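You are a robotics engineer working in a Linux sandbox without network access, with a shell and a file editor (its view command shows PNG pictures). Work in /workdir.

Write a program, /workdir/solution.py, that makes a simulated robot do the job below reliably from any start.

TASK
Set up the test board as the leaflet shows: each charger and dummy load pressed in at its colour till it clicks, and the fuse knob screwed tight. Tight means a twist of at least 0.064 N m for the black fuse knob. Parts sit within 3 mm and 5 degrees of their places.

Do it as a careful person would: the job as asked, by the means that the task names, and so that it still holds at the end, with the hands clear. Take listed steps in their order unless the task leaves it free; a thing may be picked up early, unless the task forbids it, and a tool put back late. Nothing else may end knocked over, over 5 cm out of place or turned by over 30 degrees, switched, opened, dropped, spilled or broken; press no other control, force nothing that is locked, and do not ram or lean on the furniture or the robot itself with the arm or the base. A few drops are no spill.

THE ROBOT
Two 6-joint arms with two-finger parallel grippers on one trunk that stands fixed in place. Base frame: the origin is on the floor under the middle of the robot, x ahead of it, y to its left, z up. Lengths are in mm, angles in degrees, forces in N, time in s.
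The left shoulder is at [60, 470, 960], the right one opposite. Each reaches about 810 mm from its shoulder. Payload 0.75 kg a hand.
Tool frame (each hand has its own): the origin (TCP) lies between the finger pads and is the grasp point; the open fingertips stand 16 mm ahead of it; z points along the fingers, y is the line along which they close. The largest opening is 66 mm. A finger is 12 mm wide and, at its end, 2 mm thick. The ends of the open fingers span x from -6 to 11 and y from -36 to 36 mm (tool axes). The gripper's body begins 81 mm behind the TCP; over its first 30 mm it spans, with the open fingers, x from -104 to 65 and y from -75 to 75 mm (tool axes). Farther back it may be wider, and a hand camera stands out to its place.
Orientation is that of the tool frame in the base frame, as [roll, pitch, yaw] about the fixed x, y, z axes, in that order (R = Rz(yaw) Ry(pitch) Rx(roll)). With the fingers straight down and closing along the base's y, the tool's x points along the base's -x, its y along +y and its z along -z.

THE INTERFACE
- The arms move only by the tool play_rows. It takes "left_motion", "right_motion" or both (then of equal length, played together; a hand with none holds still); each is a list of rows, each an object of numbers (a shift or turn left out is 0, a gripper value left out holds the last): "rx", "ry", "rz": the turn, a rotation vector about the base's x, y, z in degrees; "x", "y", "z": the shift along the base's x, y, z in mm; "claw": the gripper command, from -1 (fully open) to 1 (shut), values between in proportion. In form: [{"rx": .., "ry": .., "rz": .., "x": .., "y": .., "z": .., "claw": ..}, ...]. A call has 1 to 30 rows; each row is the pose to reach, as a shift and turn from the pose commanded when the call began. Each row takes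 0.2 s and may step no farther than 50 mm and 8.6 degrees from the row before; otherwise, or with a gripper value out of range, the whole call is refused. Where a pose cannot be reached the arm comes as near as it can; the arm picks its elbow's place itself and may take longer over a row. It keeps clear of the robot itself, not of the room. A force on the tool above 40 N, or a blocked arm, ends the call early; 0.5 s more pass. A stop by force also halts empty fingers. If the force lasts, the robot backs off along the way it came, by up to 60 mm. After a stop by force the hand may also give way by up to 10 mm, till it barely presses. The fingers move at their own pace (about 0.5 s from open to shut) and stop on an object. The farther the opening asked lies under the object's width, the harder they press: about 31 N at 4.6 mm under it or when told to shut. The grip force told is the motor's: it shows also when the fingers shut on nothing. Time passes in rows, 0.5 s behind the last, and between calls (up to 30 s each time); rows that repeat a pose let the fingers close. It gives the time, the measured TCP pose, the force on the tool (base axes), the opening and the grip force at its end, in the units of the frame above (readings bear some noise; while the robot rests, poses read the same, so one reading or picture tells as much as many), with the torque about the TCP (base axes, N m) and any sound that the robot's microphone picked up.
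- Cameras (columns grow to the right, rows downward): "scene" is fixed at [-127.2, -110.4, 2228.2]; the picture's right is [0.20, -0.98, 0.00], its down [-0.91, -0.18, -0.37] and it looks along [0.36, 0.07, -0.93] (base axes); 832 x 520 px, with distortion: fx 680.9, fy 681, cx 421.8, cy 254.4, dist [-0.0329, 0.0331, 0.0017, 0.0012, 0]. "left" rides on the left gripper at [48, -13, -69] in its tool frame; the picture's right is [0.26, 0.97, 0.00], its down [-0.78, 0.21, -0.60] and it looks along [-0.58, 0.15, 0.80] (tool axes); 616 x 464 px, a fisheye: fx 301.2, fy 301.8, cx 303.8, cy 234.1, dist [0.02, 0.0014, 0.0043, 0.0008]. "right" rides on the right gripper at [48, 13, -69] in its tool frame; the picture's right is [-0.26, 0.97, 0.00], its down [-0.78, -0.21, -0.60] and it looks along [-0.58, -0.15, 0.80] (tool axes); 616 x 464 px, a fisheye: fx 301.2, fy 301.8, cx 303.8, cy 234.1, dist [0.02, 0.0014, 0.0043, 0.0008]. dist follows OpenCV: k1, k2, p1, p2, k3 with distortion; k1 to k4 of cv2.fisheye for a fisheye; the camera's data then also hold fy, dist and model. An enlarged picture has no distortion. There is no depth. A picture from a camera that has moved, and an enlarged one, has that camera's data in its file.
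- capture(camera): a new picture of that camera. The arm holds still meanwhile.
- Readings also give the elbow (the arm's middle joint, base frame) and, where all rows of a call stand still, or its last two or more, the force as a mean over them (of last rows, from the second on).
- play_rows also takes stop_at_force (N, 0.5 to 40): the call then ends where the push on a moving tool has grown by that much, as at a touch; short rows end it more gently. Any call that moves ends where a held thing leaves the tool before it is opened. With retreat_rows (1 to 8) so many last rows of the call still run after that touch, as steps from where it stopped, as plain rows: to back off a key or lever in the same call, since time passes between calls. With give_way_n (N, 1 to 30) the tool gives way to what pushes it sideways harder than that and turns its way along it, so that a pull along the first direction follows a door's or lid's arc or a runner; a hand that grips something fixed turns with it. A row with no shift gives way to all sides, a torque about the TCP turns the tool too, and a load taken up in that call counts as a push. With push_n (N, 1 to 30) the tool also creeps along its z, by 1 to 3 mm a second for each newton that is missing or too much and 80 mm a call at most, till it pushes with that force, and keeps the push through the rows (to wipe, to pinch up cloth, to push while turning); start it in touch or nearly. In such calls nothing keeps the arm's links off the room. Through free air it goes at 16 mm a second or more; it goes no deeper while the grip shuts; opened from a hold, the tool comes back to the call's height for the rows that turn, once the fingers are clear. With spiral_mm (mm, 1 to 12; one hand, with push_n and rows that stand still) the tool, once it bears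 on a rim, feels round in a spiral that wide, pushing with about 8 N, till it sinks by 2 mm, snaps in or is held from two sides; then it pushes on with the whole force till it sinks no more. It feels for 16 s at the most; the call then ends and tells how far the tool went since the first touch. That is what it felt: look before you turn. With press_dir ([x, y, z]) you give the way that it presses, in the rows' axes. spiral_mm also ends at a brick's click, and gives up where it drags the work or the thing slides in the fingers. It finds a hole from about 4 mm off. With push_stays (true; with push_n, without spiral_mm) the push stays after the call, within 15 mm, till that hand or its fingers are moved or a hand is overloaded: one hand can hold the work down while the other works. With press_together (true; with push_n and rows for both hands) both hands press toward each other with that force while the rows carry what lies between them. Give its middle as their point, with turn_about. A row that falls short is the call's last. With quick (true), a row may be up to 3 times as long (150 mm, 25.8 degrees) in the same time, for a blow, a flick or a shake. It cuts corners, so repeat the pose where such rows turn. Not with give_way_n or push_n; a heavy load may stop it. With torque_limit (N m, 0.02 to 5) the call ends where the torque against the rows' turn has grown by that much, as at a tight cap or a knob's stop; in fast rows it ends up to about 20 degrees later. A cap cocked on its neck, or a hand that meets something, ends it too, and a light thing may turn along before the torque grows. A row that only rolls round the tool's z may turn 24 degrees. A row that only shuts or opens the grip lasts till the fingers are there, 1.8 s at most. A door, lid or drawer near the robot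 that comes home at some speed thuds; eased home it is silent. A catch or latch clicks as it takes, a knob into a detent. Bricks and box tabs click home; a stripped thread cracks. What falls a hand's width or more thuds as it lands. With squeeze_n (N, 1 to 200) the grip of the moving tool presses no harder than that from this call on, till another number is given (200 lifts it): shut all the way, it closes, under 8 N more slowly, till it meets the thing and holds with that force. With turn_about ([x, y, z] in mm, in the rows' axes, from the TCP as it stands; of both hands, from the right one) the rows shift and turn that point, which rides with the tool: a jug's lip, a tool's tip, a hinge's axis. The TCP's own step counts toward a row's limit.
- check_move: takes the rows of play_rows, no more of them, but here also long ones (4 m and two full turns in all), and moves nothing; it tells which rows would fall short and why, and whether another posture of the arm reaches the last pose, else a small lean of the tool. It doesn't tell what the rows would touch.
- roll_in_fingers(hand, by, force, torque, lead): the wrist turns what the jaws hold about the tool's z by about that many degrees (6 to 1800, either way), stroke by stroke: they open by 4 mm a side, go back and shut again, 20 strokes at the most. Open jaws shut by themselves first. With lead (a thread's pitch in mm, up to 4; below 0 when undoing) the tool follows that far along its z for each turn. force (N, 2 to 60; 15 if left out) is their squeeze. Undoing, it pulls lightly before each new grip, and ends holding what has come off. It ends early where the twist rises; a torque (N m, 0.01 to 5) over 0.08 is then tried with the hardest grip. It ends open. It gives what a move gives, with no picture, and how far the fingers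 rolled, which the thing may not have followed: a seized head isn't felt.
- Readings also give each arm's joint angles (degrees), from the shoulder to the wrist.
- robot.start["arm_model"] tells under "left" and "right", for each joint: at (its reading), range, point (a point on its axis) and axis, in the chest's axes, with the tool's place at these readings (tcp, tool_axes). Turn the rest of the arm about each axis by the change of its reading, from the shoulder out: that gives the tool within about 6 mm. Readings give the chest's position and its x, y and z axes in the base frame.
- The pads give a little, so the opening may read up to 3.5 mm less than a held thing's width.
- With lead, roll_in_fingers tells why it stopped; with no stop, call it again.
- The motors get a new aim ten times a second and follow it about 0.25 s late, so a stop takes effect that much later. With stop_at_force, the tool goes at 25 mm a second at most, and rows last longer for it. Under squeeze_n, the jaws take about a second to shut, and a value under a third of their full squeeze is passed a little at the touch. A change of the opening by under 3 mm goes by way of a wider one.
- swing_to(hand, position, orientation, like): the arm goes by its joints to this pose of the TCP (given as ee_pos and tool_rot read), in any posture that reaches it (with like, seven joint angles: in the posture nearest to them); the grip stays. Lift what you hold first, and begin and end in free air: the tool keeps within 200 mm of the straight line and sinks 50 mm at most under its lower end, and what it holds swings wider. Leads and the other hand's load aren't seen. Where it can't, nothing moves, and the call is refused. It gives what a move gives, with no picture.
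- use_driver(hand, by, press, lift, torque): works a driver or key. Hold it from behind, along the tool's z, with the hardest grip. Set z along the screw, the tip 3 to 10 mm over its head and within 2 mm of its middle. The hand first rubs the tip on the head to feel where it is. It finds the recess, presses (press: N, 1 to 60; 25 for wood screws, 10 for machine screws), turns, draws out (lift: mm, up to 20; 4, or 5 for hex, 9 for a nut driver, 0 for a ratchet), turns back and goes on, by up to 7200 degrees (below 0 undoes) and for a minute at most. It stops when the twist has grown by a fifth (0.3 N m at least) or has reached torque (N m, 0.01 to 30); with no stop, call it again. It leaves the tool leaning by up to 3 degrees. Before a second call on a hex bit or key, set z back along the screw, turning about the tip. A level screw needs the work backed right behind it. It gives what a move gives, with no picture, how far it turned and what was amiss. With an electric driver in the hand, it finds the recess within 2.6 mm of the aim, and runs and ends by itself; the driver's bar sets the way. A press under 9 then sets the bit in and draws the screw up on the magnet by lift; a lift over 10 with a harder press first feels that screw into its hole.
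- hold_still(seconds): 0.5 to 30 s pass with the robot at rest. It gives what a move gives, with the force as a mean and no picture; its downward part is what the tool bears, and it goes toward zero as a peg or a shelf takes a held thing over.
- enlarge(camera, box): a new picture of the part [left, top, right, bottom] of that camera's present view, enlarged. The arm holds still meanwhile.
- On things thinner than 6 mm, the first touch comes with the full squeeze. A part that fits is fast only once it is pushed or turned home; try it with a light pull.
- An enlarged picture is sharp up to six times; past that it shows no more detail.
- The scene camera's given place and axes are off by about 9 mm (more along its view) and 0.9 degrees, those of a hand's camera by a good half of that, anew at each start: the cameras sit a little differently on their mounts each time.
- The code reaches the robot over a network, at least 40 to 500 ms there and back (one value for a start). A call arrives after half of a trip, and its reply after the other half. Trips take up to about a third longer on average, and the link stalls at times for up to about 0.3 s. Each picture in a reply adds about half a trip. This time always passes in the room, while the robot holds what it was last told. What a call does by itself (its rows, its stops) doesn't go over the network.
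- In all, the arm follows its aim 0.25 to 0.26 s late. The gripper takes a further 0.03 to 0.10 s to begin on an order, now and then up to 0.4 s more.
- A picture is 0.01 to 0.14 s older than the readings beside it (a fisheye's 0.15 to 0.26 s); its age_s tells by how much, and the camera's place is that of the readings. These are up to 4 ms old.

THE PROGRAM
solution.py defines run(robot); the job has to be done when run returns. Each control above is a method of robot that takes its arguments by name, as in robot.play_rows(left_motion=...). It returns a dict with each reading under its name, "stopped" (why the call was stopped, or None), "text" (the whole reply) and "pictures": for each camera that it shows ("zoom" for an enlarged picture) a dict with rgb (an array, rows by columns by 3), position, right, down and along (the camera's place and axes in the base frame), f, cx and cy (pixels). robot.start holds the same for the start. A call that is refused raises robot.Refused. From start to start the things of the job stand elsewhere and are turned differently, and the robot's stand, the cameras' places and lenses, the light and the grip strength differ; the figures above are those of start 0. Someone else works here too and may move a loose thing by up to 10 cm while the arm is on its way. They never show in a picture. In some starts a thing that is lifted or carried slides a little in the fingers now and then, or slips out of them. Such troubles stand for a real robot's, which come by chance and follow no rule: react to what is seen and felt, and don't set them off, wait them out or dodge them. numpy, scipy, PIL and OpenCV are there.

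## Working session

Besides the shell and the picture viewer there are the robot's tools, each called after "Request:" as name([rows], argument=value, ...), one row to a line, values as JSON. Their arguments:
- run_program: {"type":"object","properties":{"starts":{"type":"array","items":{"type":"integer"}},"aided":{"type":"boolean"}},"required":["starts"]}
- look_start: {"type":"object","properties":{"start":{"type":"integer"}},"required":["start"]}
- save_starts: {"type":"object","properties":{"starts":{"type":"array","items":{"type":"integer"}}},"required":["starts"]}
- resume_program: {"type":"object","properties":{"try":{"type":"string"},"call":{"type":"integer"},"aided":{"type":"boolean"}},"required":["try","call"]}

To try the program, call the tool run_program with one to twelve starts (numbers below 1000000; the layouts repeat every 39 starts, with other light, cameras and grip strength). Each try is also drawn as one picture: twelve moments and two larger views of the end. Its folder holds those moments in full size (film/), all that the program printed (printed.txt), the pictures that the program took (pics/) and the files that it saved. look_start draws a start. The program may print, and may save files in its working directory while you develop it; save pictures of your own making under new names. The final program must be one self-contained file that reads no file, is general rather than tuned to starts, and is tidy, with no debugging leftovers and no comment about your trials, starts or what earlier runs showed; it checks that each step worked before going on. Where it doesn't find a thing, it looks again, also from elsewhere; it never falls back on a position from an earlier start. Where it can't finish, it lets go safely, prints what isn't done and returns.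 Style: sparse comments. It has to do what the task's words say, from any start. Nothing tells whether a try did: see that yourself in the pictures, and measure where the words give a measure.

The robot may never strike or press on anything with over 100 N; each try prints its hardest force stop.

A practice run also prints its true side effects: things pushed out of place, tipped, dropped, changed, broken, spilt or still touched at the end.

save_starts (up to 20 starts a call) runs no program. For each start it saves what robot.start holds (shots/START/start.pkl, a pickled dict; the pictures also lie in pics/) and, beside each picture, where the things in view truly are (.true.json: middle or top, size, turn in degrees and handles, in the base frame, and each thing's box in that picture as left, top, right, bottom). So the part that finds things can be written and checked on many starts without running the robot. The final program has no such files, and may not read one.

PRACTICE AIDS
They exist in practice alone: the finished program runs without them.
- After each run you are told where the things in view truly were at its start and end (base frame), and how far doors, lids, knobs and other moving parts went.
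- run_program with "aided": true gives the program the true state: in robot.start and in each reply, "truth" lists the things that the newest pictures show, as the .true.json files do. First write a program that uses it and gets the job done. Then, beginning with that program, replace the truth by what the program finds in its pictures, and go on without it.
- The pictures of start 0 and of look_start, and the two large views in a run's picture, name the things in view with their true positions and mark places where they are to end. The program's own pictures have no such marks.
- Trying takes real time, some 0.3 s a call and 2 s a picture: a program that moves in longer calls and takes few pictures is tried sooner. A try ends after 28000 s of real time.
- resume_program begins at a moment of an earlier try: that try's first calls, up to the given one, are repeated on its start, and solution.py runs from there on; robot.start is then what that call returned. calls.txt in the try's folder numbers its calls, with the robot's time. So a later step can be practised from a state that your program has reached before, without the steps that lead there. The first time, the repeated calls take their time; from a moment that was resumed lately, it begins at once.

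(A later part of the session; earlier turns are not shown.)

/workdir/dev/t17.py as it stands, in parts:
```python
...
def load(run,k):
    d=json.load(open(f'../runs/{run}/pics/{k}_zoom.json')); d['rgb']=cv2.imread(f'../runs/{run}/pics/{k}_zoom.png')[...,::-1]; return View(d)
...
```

```bash
cd /workdir/dev; cat src/g_plan.py; cat x_trace.py; cat t71.py
```

```text
# ---------------------------------------------------------------- grasps

GAPS = (14.0, 8.0)              # how much wider than the part the fingers open
LEANS = (0, 12, 24, 34, 41, 48, 55, 70, 90, 110, 125, 135, 143)     # of the hand against the part's axis
SPOTS = {CHARGER: [(28, 3), (34, 5), (21, 4), (38, 6), (13, 4), (7, 5)],        # where the pads touch: how high, and how far aside
         LOAD: [(23, 1), (26, 4), (29, 2)], KNOB: [(10, 0), (12.5, 3), (6, 2)]}
STEEPEST = 56                   # the most that the hand leans at the board


def rate(arm, tools, spans, relief):
    """How good it is to bring the hand down to tool poses around things of these spans, and how far to open it."""
    tilt = np.degrees(np.arccos(np.clip(-tools[..., 2, 2], -1, 1)))
    able = (tilt < 64) & (np.abs(tools[..., 2, 1]) < 0.22)
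    slack, opening, merit = np.zeros(able.shape), np.zeros(able.shape), np.full(able.shape, -np.inf)
    slack[able] = np.minimum(arm.slack(tools[able]), arm.slack(pose(Z * 45) @ tools[able]) + 2)
    for span, (rank, extra) in itertools.product(np.unique(spans), enumerate(GAPS)):
        index = np.nonzero((slack > 1) & (spans == span) & (merit < 2 - rank) & (span + extra < OPEN + 3))
        room = relief.room(tools[index], hand_points(span + extra))
        value = np.where(room > 0, np.interp(room, (2, 4, 6, 10), (0, 1.6, 2.3, 2.8)) - 0.9 * rank, -np.inf)
        opening[index] = np.where(value > merit[index], min(span + extra, OPEN), opening[index])
        merit[index] = np.maximum(value, merit[index])
    return merit + np.interp(slack, (1, 6, 16), (0, 1.5, 2.5)) - (tilt / 42) ** 2, opening


class Grasps:
    """The ways to hold a kind of part. Those that don't fit the board serve to move the part to a better place."""

    def __init__(self, kind, random=None):
        """With a random generator, the grasps that don't fit the board are varied a little."""
        self.kind, self.random, found = kind, random, []
        for axis, lean, flip in itertools.product([X, Y][:1 if kind is KNOB else 2], LEANS, (1, -1)):
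            for rank, (height, aside) in enumerate(SPOTS[kind]):
                point = Z * height + np.cross(axis, Z) * aside * (lean > 20)
                nearest = lean > 30 and rank in ((0, 1) if lean < 120 else (0, len(SPOTS[kind]) - 1))
                for skew in (0, -12, 12, -22, 22, -32, 32) if nearest else (0,):
                    fits = lean < STEEPEST and height > kind.height * 0.45 and not skew
                    found.append(self.entry(axis * flip, rot(axis * lean) @ -Z, point, skew, fits, lean, 0.35 * rank + abs(skew) / 9))
        if kind is CHARGER:
            for lean, flip, aside, skew in itertools.product((0, -20, 20, -35, 35, -42, 42, -48, 48), (1, -1), (0, -8, 8), (0, -15, 15)):
                point = np.array([aside, 9 + abs(lean) / 18, kind.height / 2])
                found.append(self.entry(Z * flip, rot(Z * lean) @ -Y, point, skew, False, 90, 2 + abs(aside) / 12 + abs(skew) / 9))
        self.held, self.taking, self.width, self.span, self.fits, self.lean, self.quality = map(np.array, zip(*found))
        self.holding = np.linalg.inv(self.held)
        self.turns = np.array([pose(R=spin(2, yaw)) for yaw in range(0, 360, 15 if kind is KNOB else 180)])

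    def entry(self, y, z, point, skew, fits, lean, flaw):
        """A skewed hand turns the lying part as the fingers close."""
        if self.random is not None and not fits:
            z, skew = rot(y * self.random.uniform(-6, 6)) @ z, skew + self.random.uniform(-6, 6)
            point = point + np.cross(y, self.random.uniform(-2, 2, 3))
        R = np.array([np.cross(y, z), y, z]).T
        tool = pose(point - R @ PAD, R)
        taking = turned(tool, skew * (Y if y[2] else np.cross(y, Z)), point)
        width, span = (2 * np.abs(apply(inv(T), self.kind.body)[:, 1]).max() for T in (tool, taking))
        hides_stem = fits and tool[2, 0] > 0.05
        return inv(tool), taking, round(width), round(span), fits, lean, 0.6 - 3 * hides_stem - flaw

    def merits(self, arm, T, relief, wanted, taking=False, near=None):
        """For each wanted grasp of a part at T: the merit, tool pose and opening of the best way to apply it."""
        chosen = np.nonzero(wanted)[0]
        tools = T @ self.turns @ (self.taking if taking else self.holding)[chosen, None]
        merit, opening = rate(arm, tools, (self.span if taking else self.width)[chosen, None], relief)
        if near is not None:
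            merit -= 1.5 * norm(norm(tools[..., :3, :3] - near[:3, :3]))
        out = np.full(len(wanted), -np.inf), np.zeros((len(wanted), 4, 4)), np.zeros(len(wanted))
        for whole, values in zip(out, (merit, tools, opening)):
            whole[chosen] = values[np.arange(len(chosen)), merit.argmax(1)]
        return out


@dataclass
class Plan:
    """How to take a part; onward rates each grasp for what follows, which may be a stopover on the bench."""
    merit: float
    arm: Arm = None
    grasp: int = 0
    tool: np.ndarray = None
    opening: float = 0.0
    onward: np.ndarray = None
    stopover: np.ndarray = None


def levelled(part):
    """The pose of a part that rests flat, freed of its small errors in tilt and height, and the latter error."""
    T, k = part.T, np.abs(part.T[2, :3]).argmax()
    if abs(T[2, k]) > 0.997:
        T = turned(T, turn_onto(T[:3, k] * np.sign(T[2, k]), Z), apply(T, part.kind.middle))
    low = apply(T, part.kind.hull)[:, 2].min() - TABLE
    error = Z * low * (abs(low) < 4 and not part.sunk)
    return shifted(T, -error), error


class Planner:
    """Chooses grasps for one part among the things as they stand."""

    def __init__(self, bench, arms, part, near=None):
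        self.bench, self.arms, self.part, self.grasps = bench, arms, part, bench.grasps[part.kind]
        self.relief = Relief(bench.heights([part]), above=1.5)
        T, self.error = levelled(part)
        self.picks = {arm: self.grasps.merits(arm, T, self.relief, self.grasps.lean >= 0, True, near) for arm in arms}

    def seats(self, arm):
        return self.grasps.merits(arm, self.bench.board @ self.part.seat, self.relief, self.grasps.fits)[0]

    def best(self, arm, onward, stopover=None):
        merit, tools, openings = self.picks[arm]
        total = merit + onward + self.grasps.quality - self.bench.misses.get((self.part, arm), 0)
        k = total.argmax()
        return Plan(total[k], arm, k, shifted(tools[k], self.error), openings[k], onward, stopover)

    def direct(self):
        return max((self.best(arm, self.seats(arm)) for arm in self.arms), key=lambda plan: plan.merit)

    def stopovers(self, random, count, clearance, upright=False):
        """Poses in which the part would rest well clear of everything else."""
        kind = self.part.kind
        free = ndimage.distance_transform_edt(self.relief.layers[..., 0] < TABLE + 4) * CELL
        free[(GRID[..., 0] < 280) | (GRID[..., 0] > 640) | (np.abs(GRID[..., 1]) > 480)] = 0
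        spots = GRID[free >= min(clearance, free.max() - 8)]
        for spot in spots[random.integers(len(spots), size=count)]:
            axis = Z if upright else Y if kind is not KNOB and random.random() < 0.3 else X
            R = spin(2, random.uniform(0, 360)) @ rot(90 * axis)
            yield pose(spot - R @ kind.middle + Z * (R[2] @ kind.middle - (kind.hull @ R[2]).min()), R)

    def indirect(self, random):
        """The best way to lay the part down so that it can then be taken to the board."""
        grasps, best = self.grasps, Plan(-np.inf)
        takers = [arm for arm in self.arms if self.picks[arm][0].max() > -np.inf]
        seats = {arm: self.seats(arm) for arm in self.arms}
        for clearance in (60, 60, 52, 46, 40) if takers else ():
            for T in self.stopovers(random, 80 if self.part.kind is KNOB else 160, clearance):
                later = max((grasps.merits(arm, T, self.relief, seats[arm] > -np.inf)[0] + seats[arm] + grasps.quality).max()
                            for arm in self.arms)
                for arm in takers if later > -np.inf else []:
                    laying = grasps.merits(arm, T, self.relief, self.picks[arm][0] > -np.inf)[0]
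                    best = max(best, self.best(arm, laying + 1.5 * later, T), key=lambda plan: plan.merit)
            if best.merit > -np.inf:
                break
        return best

    def target(self, arm, poses):
        """The best of the poses for the part as the arm now holds it, with the opening to let go of it; or None."""
        poses = (np.array(poses)[:, None] @ self.grasps.turns).reshape(-1, 4, 4)
        tools = poses @ inv(arm.held)
        merit, opening = rate(arm, tools, np.array(arm.span), self.relief)
        k = np.argmax(merit - 0.5 * norm(norm(tools[:, :3, :3] - arm.tool[:3, :3])))
        return (poses[k], opening[k]) if merit[k] > -np.inf else None


def screwing_tools(turns):
    """Upright tool poses over the knob, in the board's frame; at no turn the hand's taller side faces the loads."""
    return np.array([pose(FUSE + Z * 21, spin(2, turn) @ rot(X * 180)) for turn in turns])

import os
np.set_printoptions(precision=2,suppress=True,linewidth=250)
_log=open('trace.txt','w')
def _f(v):
    if isinstance(v,(float,np.floating)): return f'{v:.2f}'
    if isinstance(v,tuple): return '('+' '.join(map(_f,v))+')'
    return ' '.join(str(v).split())
def trace(*a): print(_calls[0],*map(_f,a),file=_log,flush=True)
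_calls=[0]; _read=Arm.read
def _r(self,reply):
    _calls[0]=round(reply['time_s'])
    if reply.get('stopped'): trace('STOP',reply['stopped'])
    _read(self,reply)
Arm.read=_r
_call=Arm.call
def _c(self,control,**k):
    reply=_call(self,control,**k); h=[r for r in reply['text'].splitlines() if r.startswith('heard')]
    if h: trace('SOUND',h)
    return reply
Arm.call=_c
_rec=Job.recover
def _rc(self):
    import sys; trace('TROUBLE',sys.exc_info()[1]); _rec(self)
Job.recover=_rc

import pickle,zlib,time as _time
_t0=_time.time(); _n=[0]
def _dump(job,name):
    robots=[a.robot for a in job.arms]; keep=[a.lens for a in job.arms]
    for a in job.arms: a.robot=None; a.lens={**a.lens,'rgb':np.zeros((464,616,3),np.uint8)}
    def plain(o): return o
    class P(pickle.Pickler):
        def persistent_id(self,o):
            if isinstance(o,Kind): return 'K'+o.name
            if isinstance(o,type) and o.__name__ in('Job','Arm','Bench','Part','View','Grasps'): return 'C'+o.__name__
    import io; b=io.BytesIO(); P(b).dump(job); open(name,'wb').write(zlib.compress(b.getvalue(),1))
    for a,r,k in zip(job.arms,robots,keep): a.robot=r; a.lens=k
def load_job(name):
    import io
    class U(pickle.Unpickler):
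        def persistent_load(self,p): return globals()[p[1:].upper() if p[0]=='K' else p[1:]]
    return U(io.BytesIO(zlib.decompress(open(name,'rb').read()))).load()
_adv=Job.advance
def _a(self,parts):
    _dump(self,f'job{_calls[0]}.pkl'); trace('--- advance wall',round(_time.time()-_t0),'cpu',round(_time.process_time())); return _adv(self,parts)
Job.advance=_a
_look=Arm.look; _views=[]
def _l(self,points):
    v=_look(self,points); P=self.part
    _views.append(dict(t=_calls[0],side=self.side,q=self.q,width=self.width,T=v.T,f=v.f,centre=v.centre,white=self.white,tool=self.tool,told=v.told,held=self.held,part=P and P.name)); pickle.dump(_views,open('views.pkl','wb')); return v
Arm.look=_l

_play=Arm.play; _plays=[]
def _p(self,commands,width=None,**k):
    import sys
    rec=dict(side=self.side,q0=self.q.copy(),c0=self.command.copy(),cs=np.array(commands),sag=self.sag.copy(),fr=self.friction.copy(),who=[sys._getframe(i).f_code.co_name for i in range(1,5)],held=self.part and self.part.name)
    out=_play(self,commands,width,**k); rec.update(t=_calls[0],q=self.q.copy(),stop=out,force=self.force,torque=self.torque,joints=_last[0][self.side+'_joint angles'] if _last[0] else None); _plays.append(rec)
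    if len(_plays)%10==0: pickle.dump(_plays,open('plays.pkl','wb'))
    return out
Arm.play=_p
_last=[None]; _r2=Arm.read
def _r3(self,reply):
    _last[0]=reply if self.side+'_joint angles' in reply else None; _r2(self,reply)
Arm.read=_r3
exec(open('/workdir/dev/t50.py').read().split("if __name__")[0])
def job_at(d,t):
    ts=sorted(int(f.split('job')[-1][:-4]) for f in glob.glob(d+'/job*.pkl')); return load_job(f"{d}/job{max(x for x in ts if x<=t)}.pkl")
def view_at(V,t,job):
    v=min(V,key=lambda v:abs(v.info['t']-t)); i=v.info; arm=job.arms[i['side']=='right']; arm.mask_hand(v,i['tool'],i['width'],4); return v
if sys.argv[0].endswith('t71.py'):
  ims=[]
  for d,t0,t1,k in (('036_start164',1047,1075,10),('036_start194',765,800,10)):
    d='/workdir/runs/'+d; V=run_views(d); job=job_at(d,t0); part=job.bench.parts[k]
    for w in V:
        if t0<=w.info['t']<=t1:
            v=view_at(V,w.info['t'],job); u=job.bench.uncluttered(v)
            P=list(job.bench.patches(u,part))
            print(w.info['t'],w.info['side'],'white',v.white,'scale %.1f'%v.scale(v.on_level(v.centre,TABLE)),[(p.round(),) +(lambda s,f:(round(s,2),f and round(f.share,2)))(*recognise(u,part,p,job.bench.levels(u,p))) for p in P])
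            c=v.rgb.copy(); c[u.material(part.colour)]=(255,0,255); ims.append(np.hstack([v.rgb,c]) if len(ims)<0 else c)
            pix=v.project(apply(part.T,part.kind.middle)).astype(int)
            if v.inside(pix,10): print('   tints',np.median((tints(v.image(1.0))-v.white)[pix[1]-6:pix[1]+6,pix[0]-6:pix[0]+6].reshape(-1,3),0),v.rgb[pix[1],pix[0]])
  sheet([i[...,::-1] for i in ims],4,size=(380,380))
```

```bash
cd /workdir; sed -n 84,126p runs/048_start268/trace.txt | cut -c1-200; cat > /tmp/p.py <<'E'
import pickle,numpy as np,sys
np.set_printoptions(precision=2,suppress=True,linewidth=250)
P=pickle.load(open(sys.argv[1]+'/plays.pkl','rb'))
for r in P:
    if int(sys.argv[2])<=r['t']<=int(sys.argv[3]): print(r['t'],r['side'],'/'.join(r['who']),'cmd',r['cs'][-1],'q',r['q'],'d',r['cs'][-1]-r['q'],'F',r['force'],r['stop'])
E
python3 /tmp/p.py runs/048_start268 340 395
```

```text
307 --- advance wall 566 cpu 24
311 refined red charger True (0.43 1.02)
318 gripped red charger left 0.69 35.20 (36 36) [-36.89 55.9 56.95 19.7 60. 101.59]
318 plan 70 19.97 True
324 held red charger 0.92 110 [ 0.95 -1.04 1.13] [-0.11 -0.27 0.01]
332 --- advance wall 600 cpu 24
344 refined red charger True (1.07 1.53)
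355 TROUBLE the fingers did not get down around the red charger
360 --- advance wall 634 cpu 25
377 refined red charger True (2.43 1.42)
390 TROUBLE the fingers did not get down around the red charger
395 --- advance wall 676 cpu 26
412 refined red charger True (1.43 1.34)
423 TROUBLE the fingers did not get down around the red charger
428 --- advance wall 714 cpu 27
446 refined red charger True (2.02 1.50)
458 TROUBLE the fingers did not get down around the red charger
463 --- advance wall 756 cpu 28
476 refined red charger True (1.45 1.80)
484 gripped red charger left 0.74 34.80 (36 36) [ -49.63 24. 117.3 -1.34 37.3 -138.48]
484 plan 90 20.68 True
487 held red charger 0.86 132 [-0.04 1.39 0.35] [ 0.12 -0.22 -0.03]
496 --- advance wall 793 cpu 30
507 refined red charger True (1.73 2.08)
519 TROUBLE the fingers did not get down around the red charger
524 --- advance wall 825 cpu 31
541 refined red charger True (2.40 0.68)
557 TROUBLE the fingers did not get down around the red charger
562 --- advance wall 875 cpu 32
579 refined red charger True (1.60 1.54)
595 TROUBLE the fingers did not get down around the red charger
600 --- advance wall 919 cpu 33
617 refined red charger True (1.66 1.87)
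630 TROUBLE the fingers did not get down around the red charger
634 --- advance wall 962 cpu 34
648 refined red charger True (1.35 0.23)
656 gripped red charger left 0.57 35.10 (36 36) [-41.79 19.85 129.2 -43.14 22.85 89.25]
656 plan 110 22.05 True
663 held red charger 0.89 150 [ 0.14 -1.16 0.34] [-0.19 -0.4 -0.12]
671 --- advance wall 1007 cpu 35
685 refined red charger True (0.81 1.90)
693 gripped red charger right 0.88 35.00 (36 36) [ 41.57 29.91 117.93 69.84 33.36 58.67]
693 plan 55 8.07 False
344 right follow/go/travel/fetch cmd [ 65.16  56.25  49.53  22.55  40.9  145.38] q [ 65.19  56.68  50.13  22.55  40.97 145.39] d [-0.03 -0.43 -0.6   0.   -0.07 -0.01] F [0. 1. 3.] None
346 right follow/go/move/take cmd [ 64.85  56.53  49.82  22.25  39.98 146.28] q [ 65.07  57.18  50.7   22.49  39.6  145.71] d [-0.22 -0.65 -0.88 -0.24  0.38  0.57] F [1.7 3.7 1.7] None
347 right follow/go/move/take cmd [ 65.23  57.54  49.02  23.08  38.88 145.05] q [ 65.07  58.19  50.07  22.65  39.11 145.73] d [ 0.16 -0.65 -1.05  0.43 -0.23 -0.68] F [ -6.2 -14.2   3. ] None
348 right follow/go/settle/take cmd [ 64.99  57.    49.16  23.49  39.17 144.62] q [ 65.11  58.32  49.46  23.12  39.76 145.11] d [-0.12 -1.32 -0.29  0.37 -0.58 -0.49] F [ -6.  -11.1   1.6] None
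350 right follow/go/move/take cmd [ 65.1   60.56  49.78  24.55  36.03 143.21] q [ 65.1   61.04  50.21  24.32  36.07 143.29] d [-0.   -0.47 -0.43  0.23 -0.04 -0.08] F [1.  1.  6.3] None
351 right follow/go/settle/take cmd [ 65.02  59.86  50.5   25.5   35.08 142.34] q [ 65.04  60.85  50.53  24.86  35.78 142.93] d [-0.02 -0.98 -0.03  0.64 -0.69 -0.58] F [0.8 0.8 5.7] None
352 right follow/go/settle/take cmd [ 64.96  59.67  51.19  26.28  34.3  141.59] q [ 64.95  60.72  50.78  25.73  35.38 142.17] d [ 0.01 -1.05  0.4   0.56 -1.09 -0.58] F [3.8 8.8 7. ] None
353 right follow/go/settle/take cmd [ 64.87  60.67  50.19  26.43  35.06 141.45] q [ 64.91  60.86  50.53  25.93  35.6  142.16] d [-0.05 -0.19 -0.34  0.5  -0.54 -0.71] F [ -7.8 -15.4  10. ] None
354 right follow/go/settle/take cmd [ 64.83  60.89  49.95  26.53  35.28 141.3 ] q [ 64.92  60.88  50.48  25.91  35.63 142.19] d [-0.09  0.01 -0.54  0.62 -0.35 -0.89] F [-2.1 -5.2 11.1] None
355 right follow/go/settle/take cmd [ 64.83  61.05  49.89  26.54  35.3  141.21] q [ 64.92  60.88  50.48  25.91  35.63 142.19] d [-0.08  0.17 -0.59  0.63 -0.33 -0.97] F [ -5.2 -10.3  14.2] None
357 right follow/recover/_rc/work cmd [ 64.83  57.96  50.53  25.42  36.51 143.01] q [ 64.89  60.57  50.57  25.9   36.51 142.18] d [-0.06 -2.62 -0.04 -0.48 -0.    0.84] F [ 7.5 15.1 -6. ] None
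358 right follow/recover/_rc/work cmd [ 64.81  56.17  49.53  24.57  38.21 144.09] q [ 64.86  58.99  49.71  24.33  38.88 143.97] d [-0.05 -2.82 -0.18  0.25 -0.67  0.12] F [-1.1  0.4 -4.2] None
360 right follow/recover/_rc/work cmd [ 64.79  53.95  48.95  23.42  40.82 145.61] q [ 64.84  56.39  49.71  23.55  40.99 145.36] d [-0.05 -2.44 -0.75 -0.13 -0.16  0.25] F [ 2.9  7.2 -4.4] None
365 right follow/go/travel/park cmd [ -0.26 -40.54 121.9    0.07  97.84  -0.75] q [  0.06 -40.25 122.08   0.31  97.78  -0.3 ] d [-0.32 -0.29 -0.18 -0.23  0.07 -0.45] F [3.1 2.2 3.2] None
368 left follow/go/travel/overlook cmd [-37.36   9.06  90.64 -16.14  86.46 -51.36] q [-37.24   9.32  91.43 -15.71  86.62 -51.17] d [-0.12 -0.27 -0.79 -0.43 -0.15 -0.2 ] F [-6.4  5.7 -2.6] None
372 left follow/go/travel/park cmd [  0.17 -40.87 122.12   0.22  98.07   0.36] q [ -0.14 -40.06 121.8   -0.1   97.95  -0.25] d [ 0.31 -0.81  0.31  0.31  0.11  0.61] F [ 4.8 -1.8  3.9] None
377 right follow/go/travel/fetch cmd [ 63.32  45.95  65.34  26.81  35.44 140.17] q [ 63.43  46.43  66.59  26.76  35.54 139.71] d [-0.1  -0.48 -1.25  0.06 -0.1   0.47] F [ -5.9 -11.1   2.3] None
379 right follow/go/move/take cmd [ 65.08  55.37  48.22  21.74  42.11 146.97] q [ 65.02  56.13  49.06  21.18  42.15 147.15] d [ 0.06 -0.77 -0.85  0.56 -0.04 -0.18] F [ -6.5 -15.2   1.6] None
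380 right follow/go/move/take cmd [ 65.15  57.69  50.02  23.64  38.69 144.28] q [ 65.04  58.48  50.28  23.04  38.86 144.64] d [ 0.11 -0.8  -0.26  0.6  -0.17 -0.36] F [-1.8 -4.   3.2] None
382 right follow/go/settle/take cmd [ 64.91  56.21  49.69  24.14  38.76 144.41] q [ 65.    58.5   50.2   23.85  38.91 144.38] d [-0.09 -2.29 -0.51  0.28 -0.15  0.03] F [-1.7 -1.8 -2.8] None
383 right follow/go/settle/take cmd [ 64.87  56.17  49.61  24.17  38.8  144.15] q [ 65.04  58.54  50.06  23.96  39.07 144.43] d [-0.17 -2.36 -0.45  0.21 -0.27 -0.28] F [ 1.1  4.3 -3.8] None
385 right follow/go/move/take cmd [ 65.2   60.57  48.88  24.89  35.99 142.75] q [ 65.08  60.95  50.15  24.69  35.91 142.84] d [ 0.12 -0.38 -1.27  0.19  0.09 -0.09] F [-3.1 -9.   3. ] None
386 right follow/go/settle/take cmd [ 64.96  60.8   49.51  25.38  35.88 142.73] q [ 65.01  60.99  50.24  25.23  35.86 142.55] d [-0.05 -0.2  -0.73  0.16  0.02  0.18] F [-1.3 -3.8  6.4] None
387 right follow/go/settle/take cmd [ 64.9   60.92  49.6   25.72  35.84 141.93] q [ 64.97  61.06  50.09  25.34  36.01 142.45] d [-0.08 -0.14 -0.5   0.38 -0.18 -0.52] F [1.1 3.7 9.4] None
388 right follow/go/settle/take cmd [ 64.86  61.1   49.45  25.87  35.99 141.78] q [ 64.97  61.06  50.09  25.34  36.01 142.45] d [-0.11  0.05 -0.64  0.53 -0.03 -0.67] F [0.6 0.7 8.8] None
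389 right follow/go/settle/take cmd [ 64.86  61.24  49.45  25.94  35.99 141.72] q [ 64.93  61.3   49.66  25.62  36.62 142.09] d [-0.07 -0.06 -0.21  0.32 -0.64 -0.38] F [-4.3 -9.3  8.6] None
390 right follow/go/settle/take cmd [ 64.82  60.29  50.47  26.51  35.22 141.16] q [ 64.9   61.11  49.97  26.18  36.23 141.64] d [-0.08 -0.82  0.5   0.32 -1.01 -0.48] F [2.9 8.5 7.6] None
391 right follow/recover/_rc/work cmd [ 64.77  58.    50.17  25.75  37.2  142.55] q [ 64.84  60.46  50.3   25.6   37.2  142.58] d [-0.07 -2.46 -0.13  0.15 -0.01 -0.03] F [ 6.4 15.8 -5.1] None
393 right follow/recover/_rc/work cmd [ 64.76  56.21  49.09  24.91  38.89 143.63] q [ 64.84  58.63  50.08  24.8   38.59 143.48] d [-0.08 -2.42 -0.98  0.1   0.29  0.15] F [ 3.3  5.  -5.5] None
395 right follow/recover/_rc/work cmd [ 64.74  54.    48.5   23.76  41.5  145.15] q [ 64.81  56.43  49.69  23.87  41.37 144.86] d [-0.07 -2.42 -1.19 -0.11  0.13  0.29] F [ 0.  -0.1 -4.8] None
```

```bash
cd /workdir; python3 dev/ps2.py 4 380 '048_start268:311,344,377,446,476,507,617,648' ; cat dev/ps2.py
```

```text
# ps2.py COLS SIZE run:t ... 
import sys,cv2,numpy as np,glob,pickle
cols,S=int(sys.argv[1]),int(sys.argv[2]); ims=[]
for a in sys.argv[3:]:
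    r,ts=a.split(':'); d=glob.glob(f'/workdir/runs/{r}')[0]
    times=[float(l.split()[1]) for l in open(d+'/calls.txt') if 'enlarge' in l]
    files=sorted(glob.glob(d+'/pics/*_zoom.png'),key=lambda f:int(f.split('/')[-1].split('_')[0]))
    for n in ts.split(','):
        k=int(np.argmin(np.abs(np.array(times)-float(n))))
        im=cv2.imread(files[k]); s=S/max(im.shape); im=cv2.resize(cv2.convertScaleAbs(im,alpha=1.3),None,fx=s,fy=s,interpolation=cv2.INTER_AREA)
        out=np.zeros((S,S,3),np.uint8); out[:im.shape[0],:im.shape[1]]=im; cv2.putText(out,d[-3:]+':'+n,(5,20),0,0.7,(255,0,255),2); ims.append(out)
while len(ims)%cols: ims.append(0*ims[0])
cv2.imwrite('/workdir/v/a.png',np.vstack([np.hstack(ims[i:i+cols]) for i in range(0,len(ims),cols)]))
```

View /workdir/v/a.png

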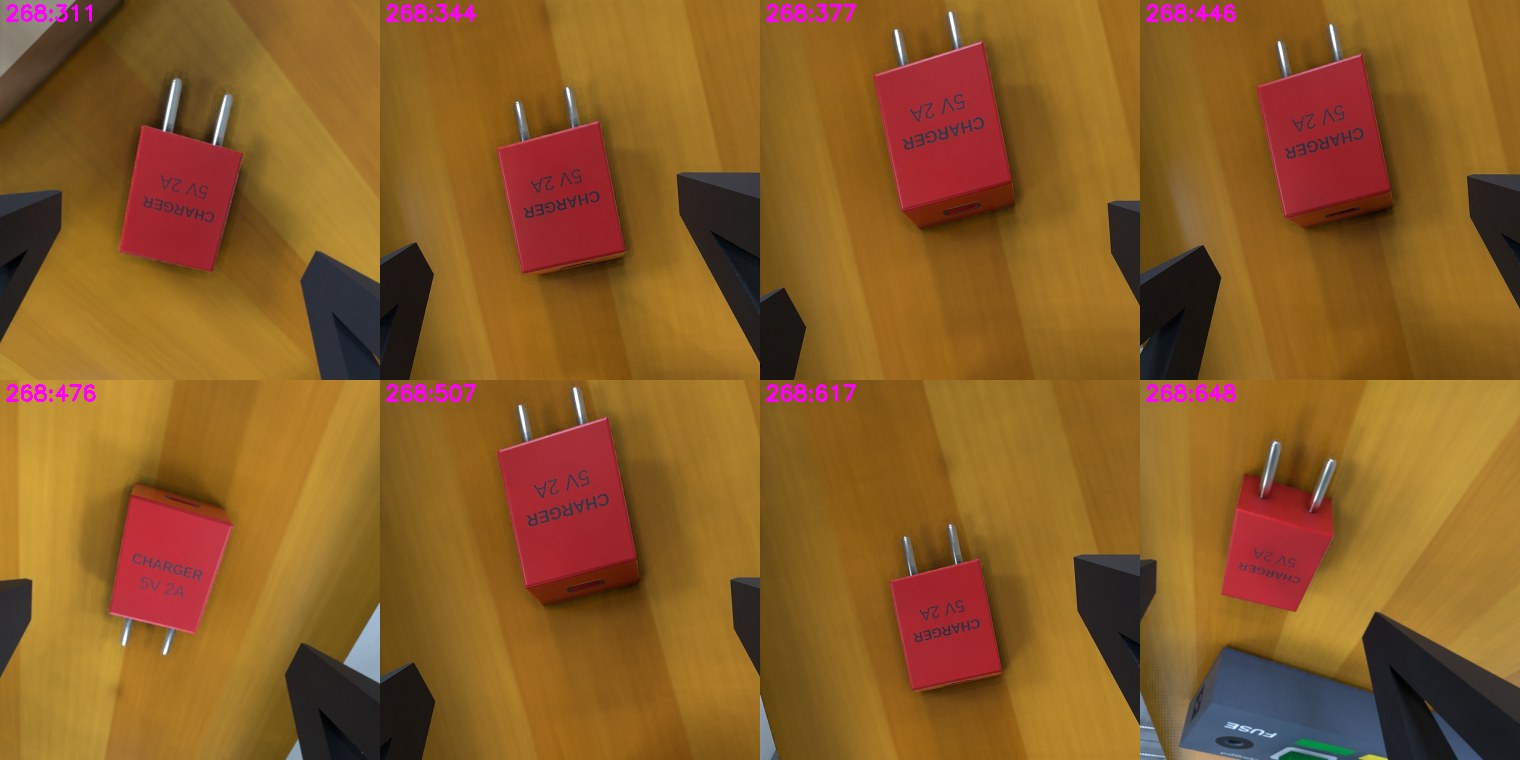

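```bash
cd /workdir/dev; cat src/f_bench.py src/i_survey.py
```

```text
# ---------------------------------------------------------------- the bench

GRID_LOW, GRID_HIGH, CELL = np.array([0.0, -800]), np.array([1000.0, 900]), 2.0
GRID = np.stack(np.meshgrid(*(np.arange(a, b, CELL) for a, b in zip(GRID_LOW, GRID_HIGH)), [TABLE], indexing="ij"), -1)[:, :, 0]
BLOCK_HALF, BLOCK_TOP = np.array([75.0, 100]), TABLE + 26
BLOCK_BOX = corners((*-BLOCK_HALF, -26), (*BLOCK_HALF, 0))
ROLL_TOP = TABLE + 48
ROLL_BOX = np.vstack([circle(Z * z, 60.5, 24)[:, :3] for z in (0, -48)])


def paint_block(x, y):
    inner = (np.abs(x) < BLOCK_HALF[0]) & (np.abs(y) < BLOCK_HALF[1])
    ring = (np.abs(x) < BLOCK_HALF[0] + 24) & (np.abs(y) < BLOCK_HALF[1] + 24) & ~inner
    return {"block": inner / inner.sum() - ring / ring.sum(), "bench": (ring / ring.sum() - inner / inner.sum()) / 2}


def paint_roll(x, y):
    ring = np.abs(np.hypot(x, y) - 52) < 8
    rest = (np.hypot(x, y) < 76) & ~ring
    return {"yellow": ring / ring.sum() - rest / rest.sum() / 2}


def cells(points):
    index = np.clip(np.round((points[..., :2] - GRID_LOW) / CELL).astype(int), 0, np.array(GRID.shape[:2]) - 1)
    return index[..., 0], index[..., 1]


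def footprint(points):
    out = np.zeros(GRID.shape[:2], np.uint8)
    outline = cv2.convexHull(((points[:, :2] - GRID_LOW) / CELL)[:, ::-1].astype(np.float32))
    return cv2.fillConvexPoly(out, np.round(outline * 8).astype(np.int32), 1, shift=3) > 0


class Relief:
    """Heights over the bench, grown sideways by several margins."""

    def __init__(self, heights, margins=(2, 4, 6, 10), above=2.5):
        self.margins = np.array(margins)
        self.layers = np.dstack([cv2.dilate(heights, disc(m / CELL)) for m in margins]) + np.float32(above)

    def room(self, tools, points):
        """The widest margin that the points keep at each tool pose, or 0."""
        if not tools.size:
            return np.zeros(tools.shape[:-2])
        rows = np.moveaxis(tools[..., :3, :], -2, 0).reshape(3, -1, 4).astype(np.float32)
        x, y, z = rows @ np.vstack([points.T, np.ones(len(points))]).astype(np.float32)
        under = cv2.remap(self.layers, (y - float(GRID_LOW[1])) / CELL, (x - float(GRID_LOW[0])) / CELL, cv2.INTER_NEAREST,
                          borderMode=cv2.BORDER_REPLICATE).reshape(z.shape + (-1,))
        return np.max([(z > under[..., k]).all(1) * m for k, m in enumerate(self.margins)], 0).reshape(tools.shape[:-2])


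class Bench:
    """Where the things are, and which parts of the bench have been seen bare."""

    def __init__(self):
        self.board, self.blocks, self.roll = None, [], None
        self.parts = [Part(kind, colour) for kind in (CHARGER, LOAD) for colour in COLOURS] + [Part(KNOB, "black")]
        self.seen, self.bare = np.zeros((2,) + GRID.shape[:2], bool)
        self.clutter, self.ground, self.misses = 105, None, {}
        self.grasps = {kind: Grasps(kind) for kind in SPOTS}

    def mounted(self):
        return [part for part in self.parts if part.done]

    def set_board(self, T):
        for part in self.mounted():
            part.T = T @ inv(self.board) @ part.T
        self.board = T

    def solids(self, without=()):
        """The convex pieces of all known things."""
        found = [apply(T, BLOCK_BOX) for T in self.blocks]
        found += [apply(T, box) for T, box, name in ((self.board, BOARD_BOX, "board"), (self.roll, ROLL_BOX, "roll"))
                  if T is not None and name not in without]
        return found + [apply(part.T, piece) for part in self.parts if part.T is not None and not part.held and part not in without
                        for piece in (part.kind.body, part.kind.stem_box)]

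    def find_blocks(self, views):
        edges, fits = rectangle((0, 0, 0), BLOCK_HALF, 4, 5), []
        for view in views:
            for place, score in TopView(view, BLOCK_TOP, (150, -600), (900, 700), 5.0).matches(paint_block, 160, np.arange(0, 180, 5.0), 3):
                if score > 0.6:
                    T = flat_pose(place[0], place[1], BLOCK_TOP, place[2])
                    fits.append(fit_edges([view], lambda eye: edges, T, (12, 8, 5, 3, 2), (15, 15, 0.5, 0.3, 0.3, 6)))
        found = []
        for T in [fit.T for fit in sorted(fits, key=Fit.merit, reverse=True) if fit.merit() > 0.4 * len(edges)] + self.blocks:
            if all(gap(T, other)[0] > 150 for other in found):
                found.append(T)
        self.blocks = found[:2]

    def find_roll(self, views):
        found = [TopView(view, ROLL_TOP, (150, -600), (900, 800), 3.0).matches(paint_roll, 78, np.zeros(1), 1)[0] for view in views]
        place, score = max(found, key=lambda item: item[1])
        if score > 0.45:
            self.roll = flat_pose(place[0], place[1], ROLL_TOP, 0)

    def levels(self, view, pixel):
        """The levels on which something that shows at a pixel may rest, and whether they have holes."""
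        found, covered = [], False
        for T, half in [(T, BLOCK_HALF) for T in self.blocks] + [(self.board, BOARD_HALF)]:
            outside = (np.abs(apply(inv(T), view.on_level(pixel, T[2, 3] + 20))[:2]) - half).max()
            found += [(T[2, 3], True)] * int(outside < 8)
            covered |= outside < -25
        return found + [(TABLE, False)] * int(not covered)

    def patches(self, view, part):
        """The middles of the patches of colour that could be this part."""
        mask = (view.material(part.colour) & (view.hidden == 0)).astype(np.uint8)
        mask = cv2.morphologyEx(mask, cv2.MORPH_OPEN, disc(max(1, 1.3 * view.bench_scale)))
        ground = view.material("bench") | (view.material("white") | view.material("grey")) & part.astray
        for solid in self.solids():
            ground |= view.mask(solid) > 0
        count, labels, stats, middles = cv2.connectedComponentsWithStats(mask)
        for k in range(1, count):
            scale = view.scale(view.on_level(middles[k], TABLE + 25))
            on_bench = view.ray(middles[k])[2] < -0.4 and np.all(np.abs(view.on_level(middles[k], TABLE + 25)[:2] - (520, 0)) < (360, 660))
            if part.kind.areas[0] < stats[k, cv2.CC_STAT_AREA] / scale ** 2 < part.kind.areas[1] and on_bench:
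                distance = cv2.distanceTransform((labels != k).astype(np.uint8), cv2.DIST_L2, 3) / scale
                ring = (distance > 5) & (distance < 14)
                if ground[ring].sum() > 0.45 * (ground | (view.hidden == 0))[ring].sum():
                    yield middles[k]

    def uncluttered(self, view):
        """The same view without the colours of the board, the tape roll and the parts already mounted, and without sheen on black."""
        def cover(places, low, high):
            return sum(view.mask(apply(self.board, corners(place + low, place + high))) for place in places) > 0
        view, sockets = copy.copy(view), SOCKETS.values()
        view.material("bench")
        view.ignored = dict.fromkeys(COLOURS + ("black",), cover(sockets, (-27, -46, 0), (27, -26, 0)))
        for name, own in (("white", cover(sockets, (-26, -22, 0), (26, 22, 0))), ("black", cover([FUSE], (-18, -18, 0), (18, 18, 0)))):
            astray = any(part.astray and part.colour == name and not part.done for part in self.parts)
            view.ignored[name] = view.ignored[name] | (own if astray else view.mask(apply(self.board, BOARD_BOX * 1.02)) > 0)
        if self.roll is not None:
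            for name in ("yellow", "white", "black"):
                view.ignored[name] = view.ignored[name] | (view.mask(apply(self.roll, ROLL_BOX * 1.04)) > 0)
        for part in self.mounted():
            view.ignored[part.colour] = view.ignored[part.colour] | (view.mask(apply(part.T, part.kind.body * 1.15)) > 0)
        view.masks = {name: mask & ~view.ignored.get(name, np.False_) for name, mask in view.masks.items()}
        black = (view.masks["black"] & (view.hidden == 0)).astype(np.uint8)
        view.masks["black"] = cv2.morphologyEx(black, cv2.MORPH_CLOSE, disc(min(6 * view.bench_scale, 30))) > 0
        return view

    def leads(self, views, parts):
        """What could be the parts in the views, as (score, part, fit), the likeliest first."""
        found = []
        for view in map(self.uncluttered, views):
            for part in parts:
                for pixel in self.patches(view, part):
                    score, fit = recognise(view, part, pixel, self.levels(view, pixel))
                    if score > 0.7:
                        shown = view.free(view.project(apply(fit.T, part.kind.shell))).mean()
                        found.append((score - 1 + shown, part, fit))
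        return sorted(found, key=lambda lead: -lead[0])

    def observe(self, views):
        """Takes in wide views. Parts that stand plainly in a block are known from them; the rest get leads."""
        self.find_blocks(views)
        self.find_roll(views)
        parts, placed = [part for part in self.parts if not part.done and not part.held], []
        for score, part, fit in self.leads(views, parts):
            middle = apply(fit.T, part.kind.middle)
            if any(other.colour == part.colour and norm(middle - spot) < 32 for other, spot in placed):
                continue
            first = all(other is not part for other, _ in placed)
            placed.append((part, middle))
            if first and part.sure and score > 1.45 and 10 < norm(middle - apply(part.T, part.kind.middle)) < 160:
                part.sure = False
            if first and not part.sure:
                part.T, part.sunk, part.leads = fit.T, fit.sunk, []
                part.sure = fit.sunk and score > 1.45 and fit.T[2, 3] < BLOCK_TOP + 3
            part.leads += [fit.T] * (not part.sure and len(part.leads) < 4)
        for view in views:
            self.note_bare(view)

    def confirm(self, view, part):
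        """Finds a part in a close view, in whatever way it rests."""
        leads = self.leads([view], [part])
        part.sure = bool(leads) and leads[0][0] > 1.35
        if part.sure:
            part.T, part.sunk, part.leads = leads[0][2].T, leads[0][2].sunk, []

    def refine(self, view, part):
        """Corrects a part's pose in a close view; if it isn't there, it may be elsewhere in the picture."""
        view = self.uncluttered(view)
        guesses = part.T, align(view, part, [part.T], 14)[0][1]
        fit = fit_resting(view, part, guesses, part.sunk, (6, 6, 1, 1.2, 1.2, 8), (6, 6, 3, 5, 5, 8))
        if fit.share + fit.tint > 1.45 or (fit.share > 0.7 and fit.tint > 0.15 and gap(fit.T, part.T)[0] < 6):
            part.T = fit.T
        else:
            self.confirm(view, part)

    def shows(self, view, part):
        """Whether a mounted part can be made out in its seat."""
        view = copy.copy(view)
        for other in self.mounted():
            if other is not part and (other.colour != part.colour or other.kind is LOAD) and \
                    norm(apply(other.T, other.kind.middle) - view.eye) < norm(apply(part.T, part.kind.middle) - view.eye):
                view.hide(apply(other.T, other.kind.body))
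        fit = max((fit_edges([view], lambda eye: part.kind.plain_edges(eye, False), shifted(part.T, Z * rise), (5, 3, 2, 2),
                             (1.2, 1.2, 0.6, 1, 1, 1)) for rise in (0, 2, 4)), key=Fit.merit)
        trace('shows', part.name, fit.share, fit.count, (fit.T - part.T)[:3, 3])
        return fit.share > (0.68 if part.kind is KNOB else 0.55) and fit.count > 45

    def note_bare(self, view):
        known = np.zeros_like(view.hidden)
        for solid in self.solids():
            known |= view.mask(solid)
        known = cv2.dilate(known, disc(2 + 4 * view.bench_scale))
        pixels = view.project(GRID)
        seen = view.free(pixels) & ((GRID - view.eye) @ view.T[:3, 2] > 10)
        self.seen, self.ground = self.seen | seen, None
        self.bare |= seen & (sample((view.material("bench") | known).astype(np.uint8), pixels) > 0)

    def surroundings(self):
        """What isn't known counts as tall, and as rising farther back, where it joins the things behind and beside the bench."""
        unknown = cv2.morphologyEx((~self.bare).astype(np.uint8), cv2.MORPH_OPEN, disc(3)) > 0
        labels = ndimage.label(unknown)[0]
        x, y = GRID[..., 0], GRID[..., 1]
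        tall = (labels == labels[-1, 0]) & unknown & ((x > 600) | (y > 560) | (self.seen & (x > 330)))
        slope = np.clip(2 * CELL * cv2.distanceTransform(tall.astype(np.uint8), cv2.DIST_L2, 3), self.clutter, 320)
        rise = np.select([tall & (y > 600), tall, x < 185, unknown & (x > 290)], [2000, slope, 95, 55], unknown * 6.0)
        return (TABLE + rise).astype(np.float32)

    def heights(self, without=()):
        if self.ground is None:
            self.ground = self.surroundings()
        heights = self.ground.copy()
        for solid in self.solids(without):
            covered = footprint(solid)
            np.maximum(heights, solid[:, 2].max(), out=heights, where=covered, casting="unsafe")
        return heights

# ---------------------------------------------------------------- moving about and looking

OVERVIEWS = [(460, 130), (520, 410), (460, -30), (520, -310)]
SEARCHES = [(340, -380), (620, -100), (620, 200), (340, 380), (330, 0)]
WORKPLACE = (np.abs(GRID[..., 0] - 480) < 250) & (np.abs(GRID[..., 1] - 60) < 530)


def patch(centre, half, n=7):
    """A square grid of points around a centre."""
    steps = np.linspace(-half, half, n)
    return np.array([(x, y, 0) for x in steps for y in steps]) + centre


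class Surveyor:
    """Moves the arms about and keeps track of what is on the bench."""

    def __init__(self, robot):
        self.arms = [Arm(robot, side) for side in SIDES]
        self.bench = Bench()
        self.random = np.random.default_rng(1)

    def ways_up(self, arm, q):
        """Ways from joint positions into freer air, each as (straight part, further positions)."""
        T = arm.tool_at(q)
        hub = np.r_[q[0], 0, 100, 0, 75, q[5]]
        ways = [([q], []), ([q], [hub])]
        for rise in (40, 90, 150):
            path = np.vstack([q, arm.straight(shifted(T, Z * rise), 22, T)])
            bends = path[1:, [2, 4]]
            if np.all((bends > (16, 7)) & (bends < (155, 124))) and np.abs(np.diff(path, axis=0)).max() < 25:
                ways += [(list(path) + [path[-1]], more) for more in ([], [hub])]
        return ways

    def travel(self, arm, goal, width=None):
        """Takes an arm to joint positions on a way that keeps clear of everything; the other arm makes room."""
        for other in self.arms:
            if other is not arm and norm(other.q - PARKED) > 8 and np.any(goal != PARKED):
                self.park(other)
        relief = Relief(self.bench.heights([arm.part]), (4, 10, 20), 10)
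        points, options = arm.outline(max(arm.width, width or 0)), []
        for (up, out), (down, back) in itertools.product(self.ways_up(arm, arm.q), self.ways_up(arm, goal)):
            stops = [up[-1]] + out + back + [down[-1]]
            middle = [q for a, b in zip(stops, stops[1:]) for q in np.linspace(a, b, int(np.abs((b - a) * PACE).max()) + 2)[1:]]
            options.append((up[1:] + middle + down[-2::-1], middle))
        best = np.inf, None
        for path, middle in sorted(options, key=lambda option: len(option[0])):
            if len(path) - 2.5 * relief.margins[-1] < best[0]:
                room = relief.room(arm.tool_at(np.array(middle)), points).min()
                best = min(best, (len(path) - 2.5 * room if room else np.inf, path), key=lambda option: option[0])
        if best[1] is None:
            raise NoWay("there is no clear way for the " + arm.side + " arm")
        arm.go(best[1], width=width)
        if arm.adrift:
            arm.anchor()

    def park(self, arm):
        self.travel(arm, PARKED)

    def viewpoints(self, arm, points, distance, lowest):
        """Clear and reachable tool poses that face the points, with the share of them that each shows."""
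        n, draw, target = 2500, self.random.uniform, points.mean(0)
        T = np.tile(np.eye(4), (n, 1, 1))
        T[:, :3, :3] = tool_axes(heading(target - shoulder(arm.side)) + draw(-80, 80, n), draw(-20, 40, n), draw(-130, 130, n))
        aim = unit(Z + draw(0.3, 1.6, (n, 1)) * arm.camera[:3, 2])
        T[:, :3, 3] = target - np.einsum("nij,nj->ni", T[:, :3, :3], arm.camera[:3, 3] + aim * draw(*distance, (n, 1)))
        T = T[(arm.slack(T) > 6) & (T[:, 2, 3] > lowest) & (T[:, 1, 3] < 500)]
        T = T[Relief(self.bench.heights([arm.part]), (30,), 30).room(T, arm.outline(OPEN)) > 0]
        if not len(T):
            raise NoWay("there is no place to look from")
        return T, arm.sight(T, points, OPEN if arm.part is None else arm.width)

    def overlook(self, arm, points, distance, lowest=880, slant=0):
        """A picture of the points from straight above, or at a slant from any side, which gets round glare."""
        T, shown = self.viewpoints(arm, points, distance, lowest)
        steep = unit((T @ arm.camera)[:, :3, 3] - points.mean(0)) @ (spin(2, self.random.uniform(0, 360)) @ unit(Z + X * slant))
        best = np.argmax(shown + 1.5 * steep - np.abs(arm.joints(T) - arm.q).max(1) / 900)
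        self.travel(arm, arm.joints(T[best]), OPEN if arm.part is None else None)
        return arm.look(points)

    def nearest(self, point):
        holding = [arm for arm in self.arms if arm.part is not None]
        return min(holding or self.arms, key=lambda arm: norm(point - shoulder(arm.side)))

    def overview(self, centre, half=240):
        centre = np.r_[centre[:2], TABLE]
        return self.overlook(self.nearest(centre), patch(centre, half), (half * 1.1 + 165, half * 1.1 + 295), 820 + half)

    def sight_board(self, arm, count):
        """Looks at the board from postures that differ as much as can be."""
        points = apply(self.bench.board, BOARD_BOX * (1.15, 1.6, 1))
        T, shown = self.viewpoints(arm, apply(self.bench.board, BOARD_EDGES[::12, :3]), (230, 350), 940)
        Q = arm.joints(T[shown >= np.quantile(shown, 0.6)])
        chosen, found = [np.argmax(norm(Q - Q.mean(0)))], []
        while len(chosen) < count + 3:
            chosen.append(np.argmax(np.min([norm((Q - Q[k]) * (2, 1.5, 1, 1.5, 1.5, 0.7)) for k in chosen], 0)))
        for k in sorted(chosen[:count], key=lambda k: Q[k, 5]) + chosen[count:]:
            if len(found) < count:
                self.travel(arm, Q[k], OPEN)
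                view = arm.look(points)
                fit = search_board(view, place_of(self.bench.board), sigma=(30, 30, 15, 5, 5, 5))
                if fit.share > 0.7 and fit.count > 200:
                    view.white = arm.white = white_of(view, fit.T)
                    found.append((view, inv(view.T) @ fit.T))
        if len(found) < 3:
            raise Trouble("the board could not be seen well")
        return found

    def prepare(self):
        """Finds the board, learns from it how the arms and their cameras truly stand, and finds everything else."""
        bench, sightings = self.bench, []
        for arm in self.arms:
            arm.anchor()
        views = [self.overview(centre) for centre in OVERVIEWS]
        fit = max((search_board(view, sigma=(40, 40, 15, 4, 4, 10)) for view in views), key=Fit.merit)
        if fit.share < 0.6:
            raise Trouble("the board was not found")
        bench.board = board_pose(place_of(fit.T))
        for arm in self.arms[::-1]:
            sightings += self.sight_board(arm, 5)
        bench.board = board_pose(calibrate(self.arms, sightings, place_of(bench.board)))
        for view in views + [view for view, _ in sightings]:
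            view.arm.place(view)
            view.white, view.masks = view.arm.white, None
        bench.observe(views)
        for view, _ in sightings:
            bench.note_bare(view)
        for _ in range(4):
            unseen = cv2.blur((WORKPLACE & ~bench.seen).astype(np.float32), (60, 60))
            if unseen.max() > 0.2:
                bench.observe([self.overview(GRID[np.unravel_index(unseen.argmax(), unseen.shape)], 150)])

    def find_board(self):
        """Looks at the board anew, first around the place where it should be; returns the view."""
        bench = self.bench
        for attempt in range(4):
            points = apply(bench.board, BOARD_BOX * ((1.3, 3, 1) if attempt else (1.15, 1.9, 1)))
            view = self.overlook(self.nearest(bench.board[:3, 3] + Y * 60 * (-1) ** attempt * attempt), points, (300, 420), 950)
            fit = search_board(view, place_of(bench.board) if attempt < 2 else None, sigma=(40, 40, 1, 0.4, 0.4, 12))
            seen = copy.copy(view)
            for part in bench.mounted():
                view.hide(apply(fit.T @ part.seat, part.kind.body))
            fit = fit_board(view, fit.T, sigma=(10, 10, 1, 0.4, 0.4, 3))
            if fit.share > 0.7 and fit.count > 130:
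                bench.set_board(board_pose(place_of(fit.T)))
                bench.note_bare(view)
                return seen
        raise Trouble("the board was not found")

    def inspect(self, part, slant):
        """Takes a close look at how a part rests where it seems to be."""
        middle = apply(part.T, part.kind.middle)
        view = self.overlook(self.nearest(middle), patch(middle, 55), (200, 330), 890, slant)
        self.bench.confirm(view, part)
        self.bench.note_bare(view)

    def seated(self, part, view=None):
        """Whether the part shows in its seat, in the given view or in any of some closer ones."""
        part.T = self.bench.board @ part.seat
        points = apply(part.T, corners(part.kind.low - 30, part.kind.high + 30))
        closer = (self.overlook(self.nearest(part.T[:3, 3]), points, (220, 340), 950, slant) for slant in (0.6, 0.8, 0.6))
        return any(self.bench.shows(view, part) for view in itertools.chain([view] * (view is not None), closer))

    def find(self, part):
        """Makes sure of a part's pose: follows its leads, and looks for more near its last place and all over the bench."""
        places = [] if part.T is None else [(part.T[:3, 3], 170), (part.T[:3, 3], 240)]
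        places += [(np.array(centre) + self.random.normal(0, 30, 2), 220) for centre in OVERVIEWS + SEARCHES]
        slants = itertools.cycle((0, 0.6, 0.6))
        over_seat = part.astray and part.T is not None and norm((part.T - self.bench.board @ part.seat)[:2, 3]) < 30
        if over_seat and not part.sure and self.seated(part):
            part.done = part.sure = part.sunk = True
        while not part.sure:
            if part.leads:
                part.T = part.leads.pop(0)
                with contextlib.suppress(NoWay):
                    self.inspect(part, next(slants))
            elif places:
                centre, half = places.pop(0)
                with contextlib.suppress(NoWay):
                    self.bench.observe([self.overview(np.clip(centre[:2], (330, -450), (640, 480)), half)])
            elif self.seated(part):
                part.done = part.sure = part.sunk = True
            else:
                part.T, part.astray, part.failures = None, True, part.failures + 2
                raise Trouble("the " + part.name + " was not found")
```

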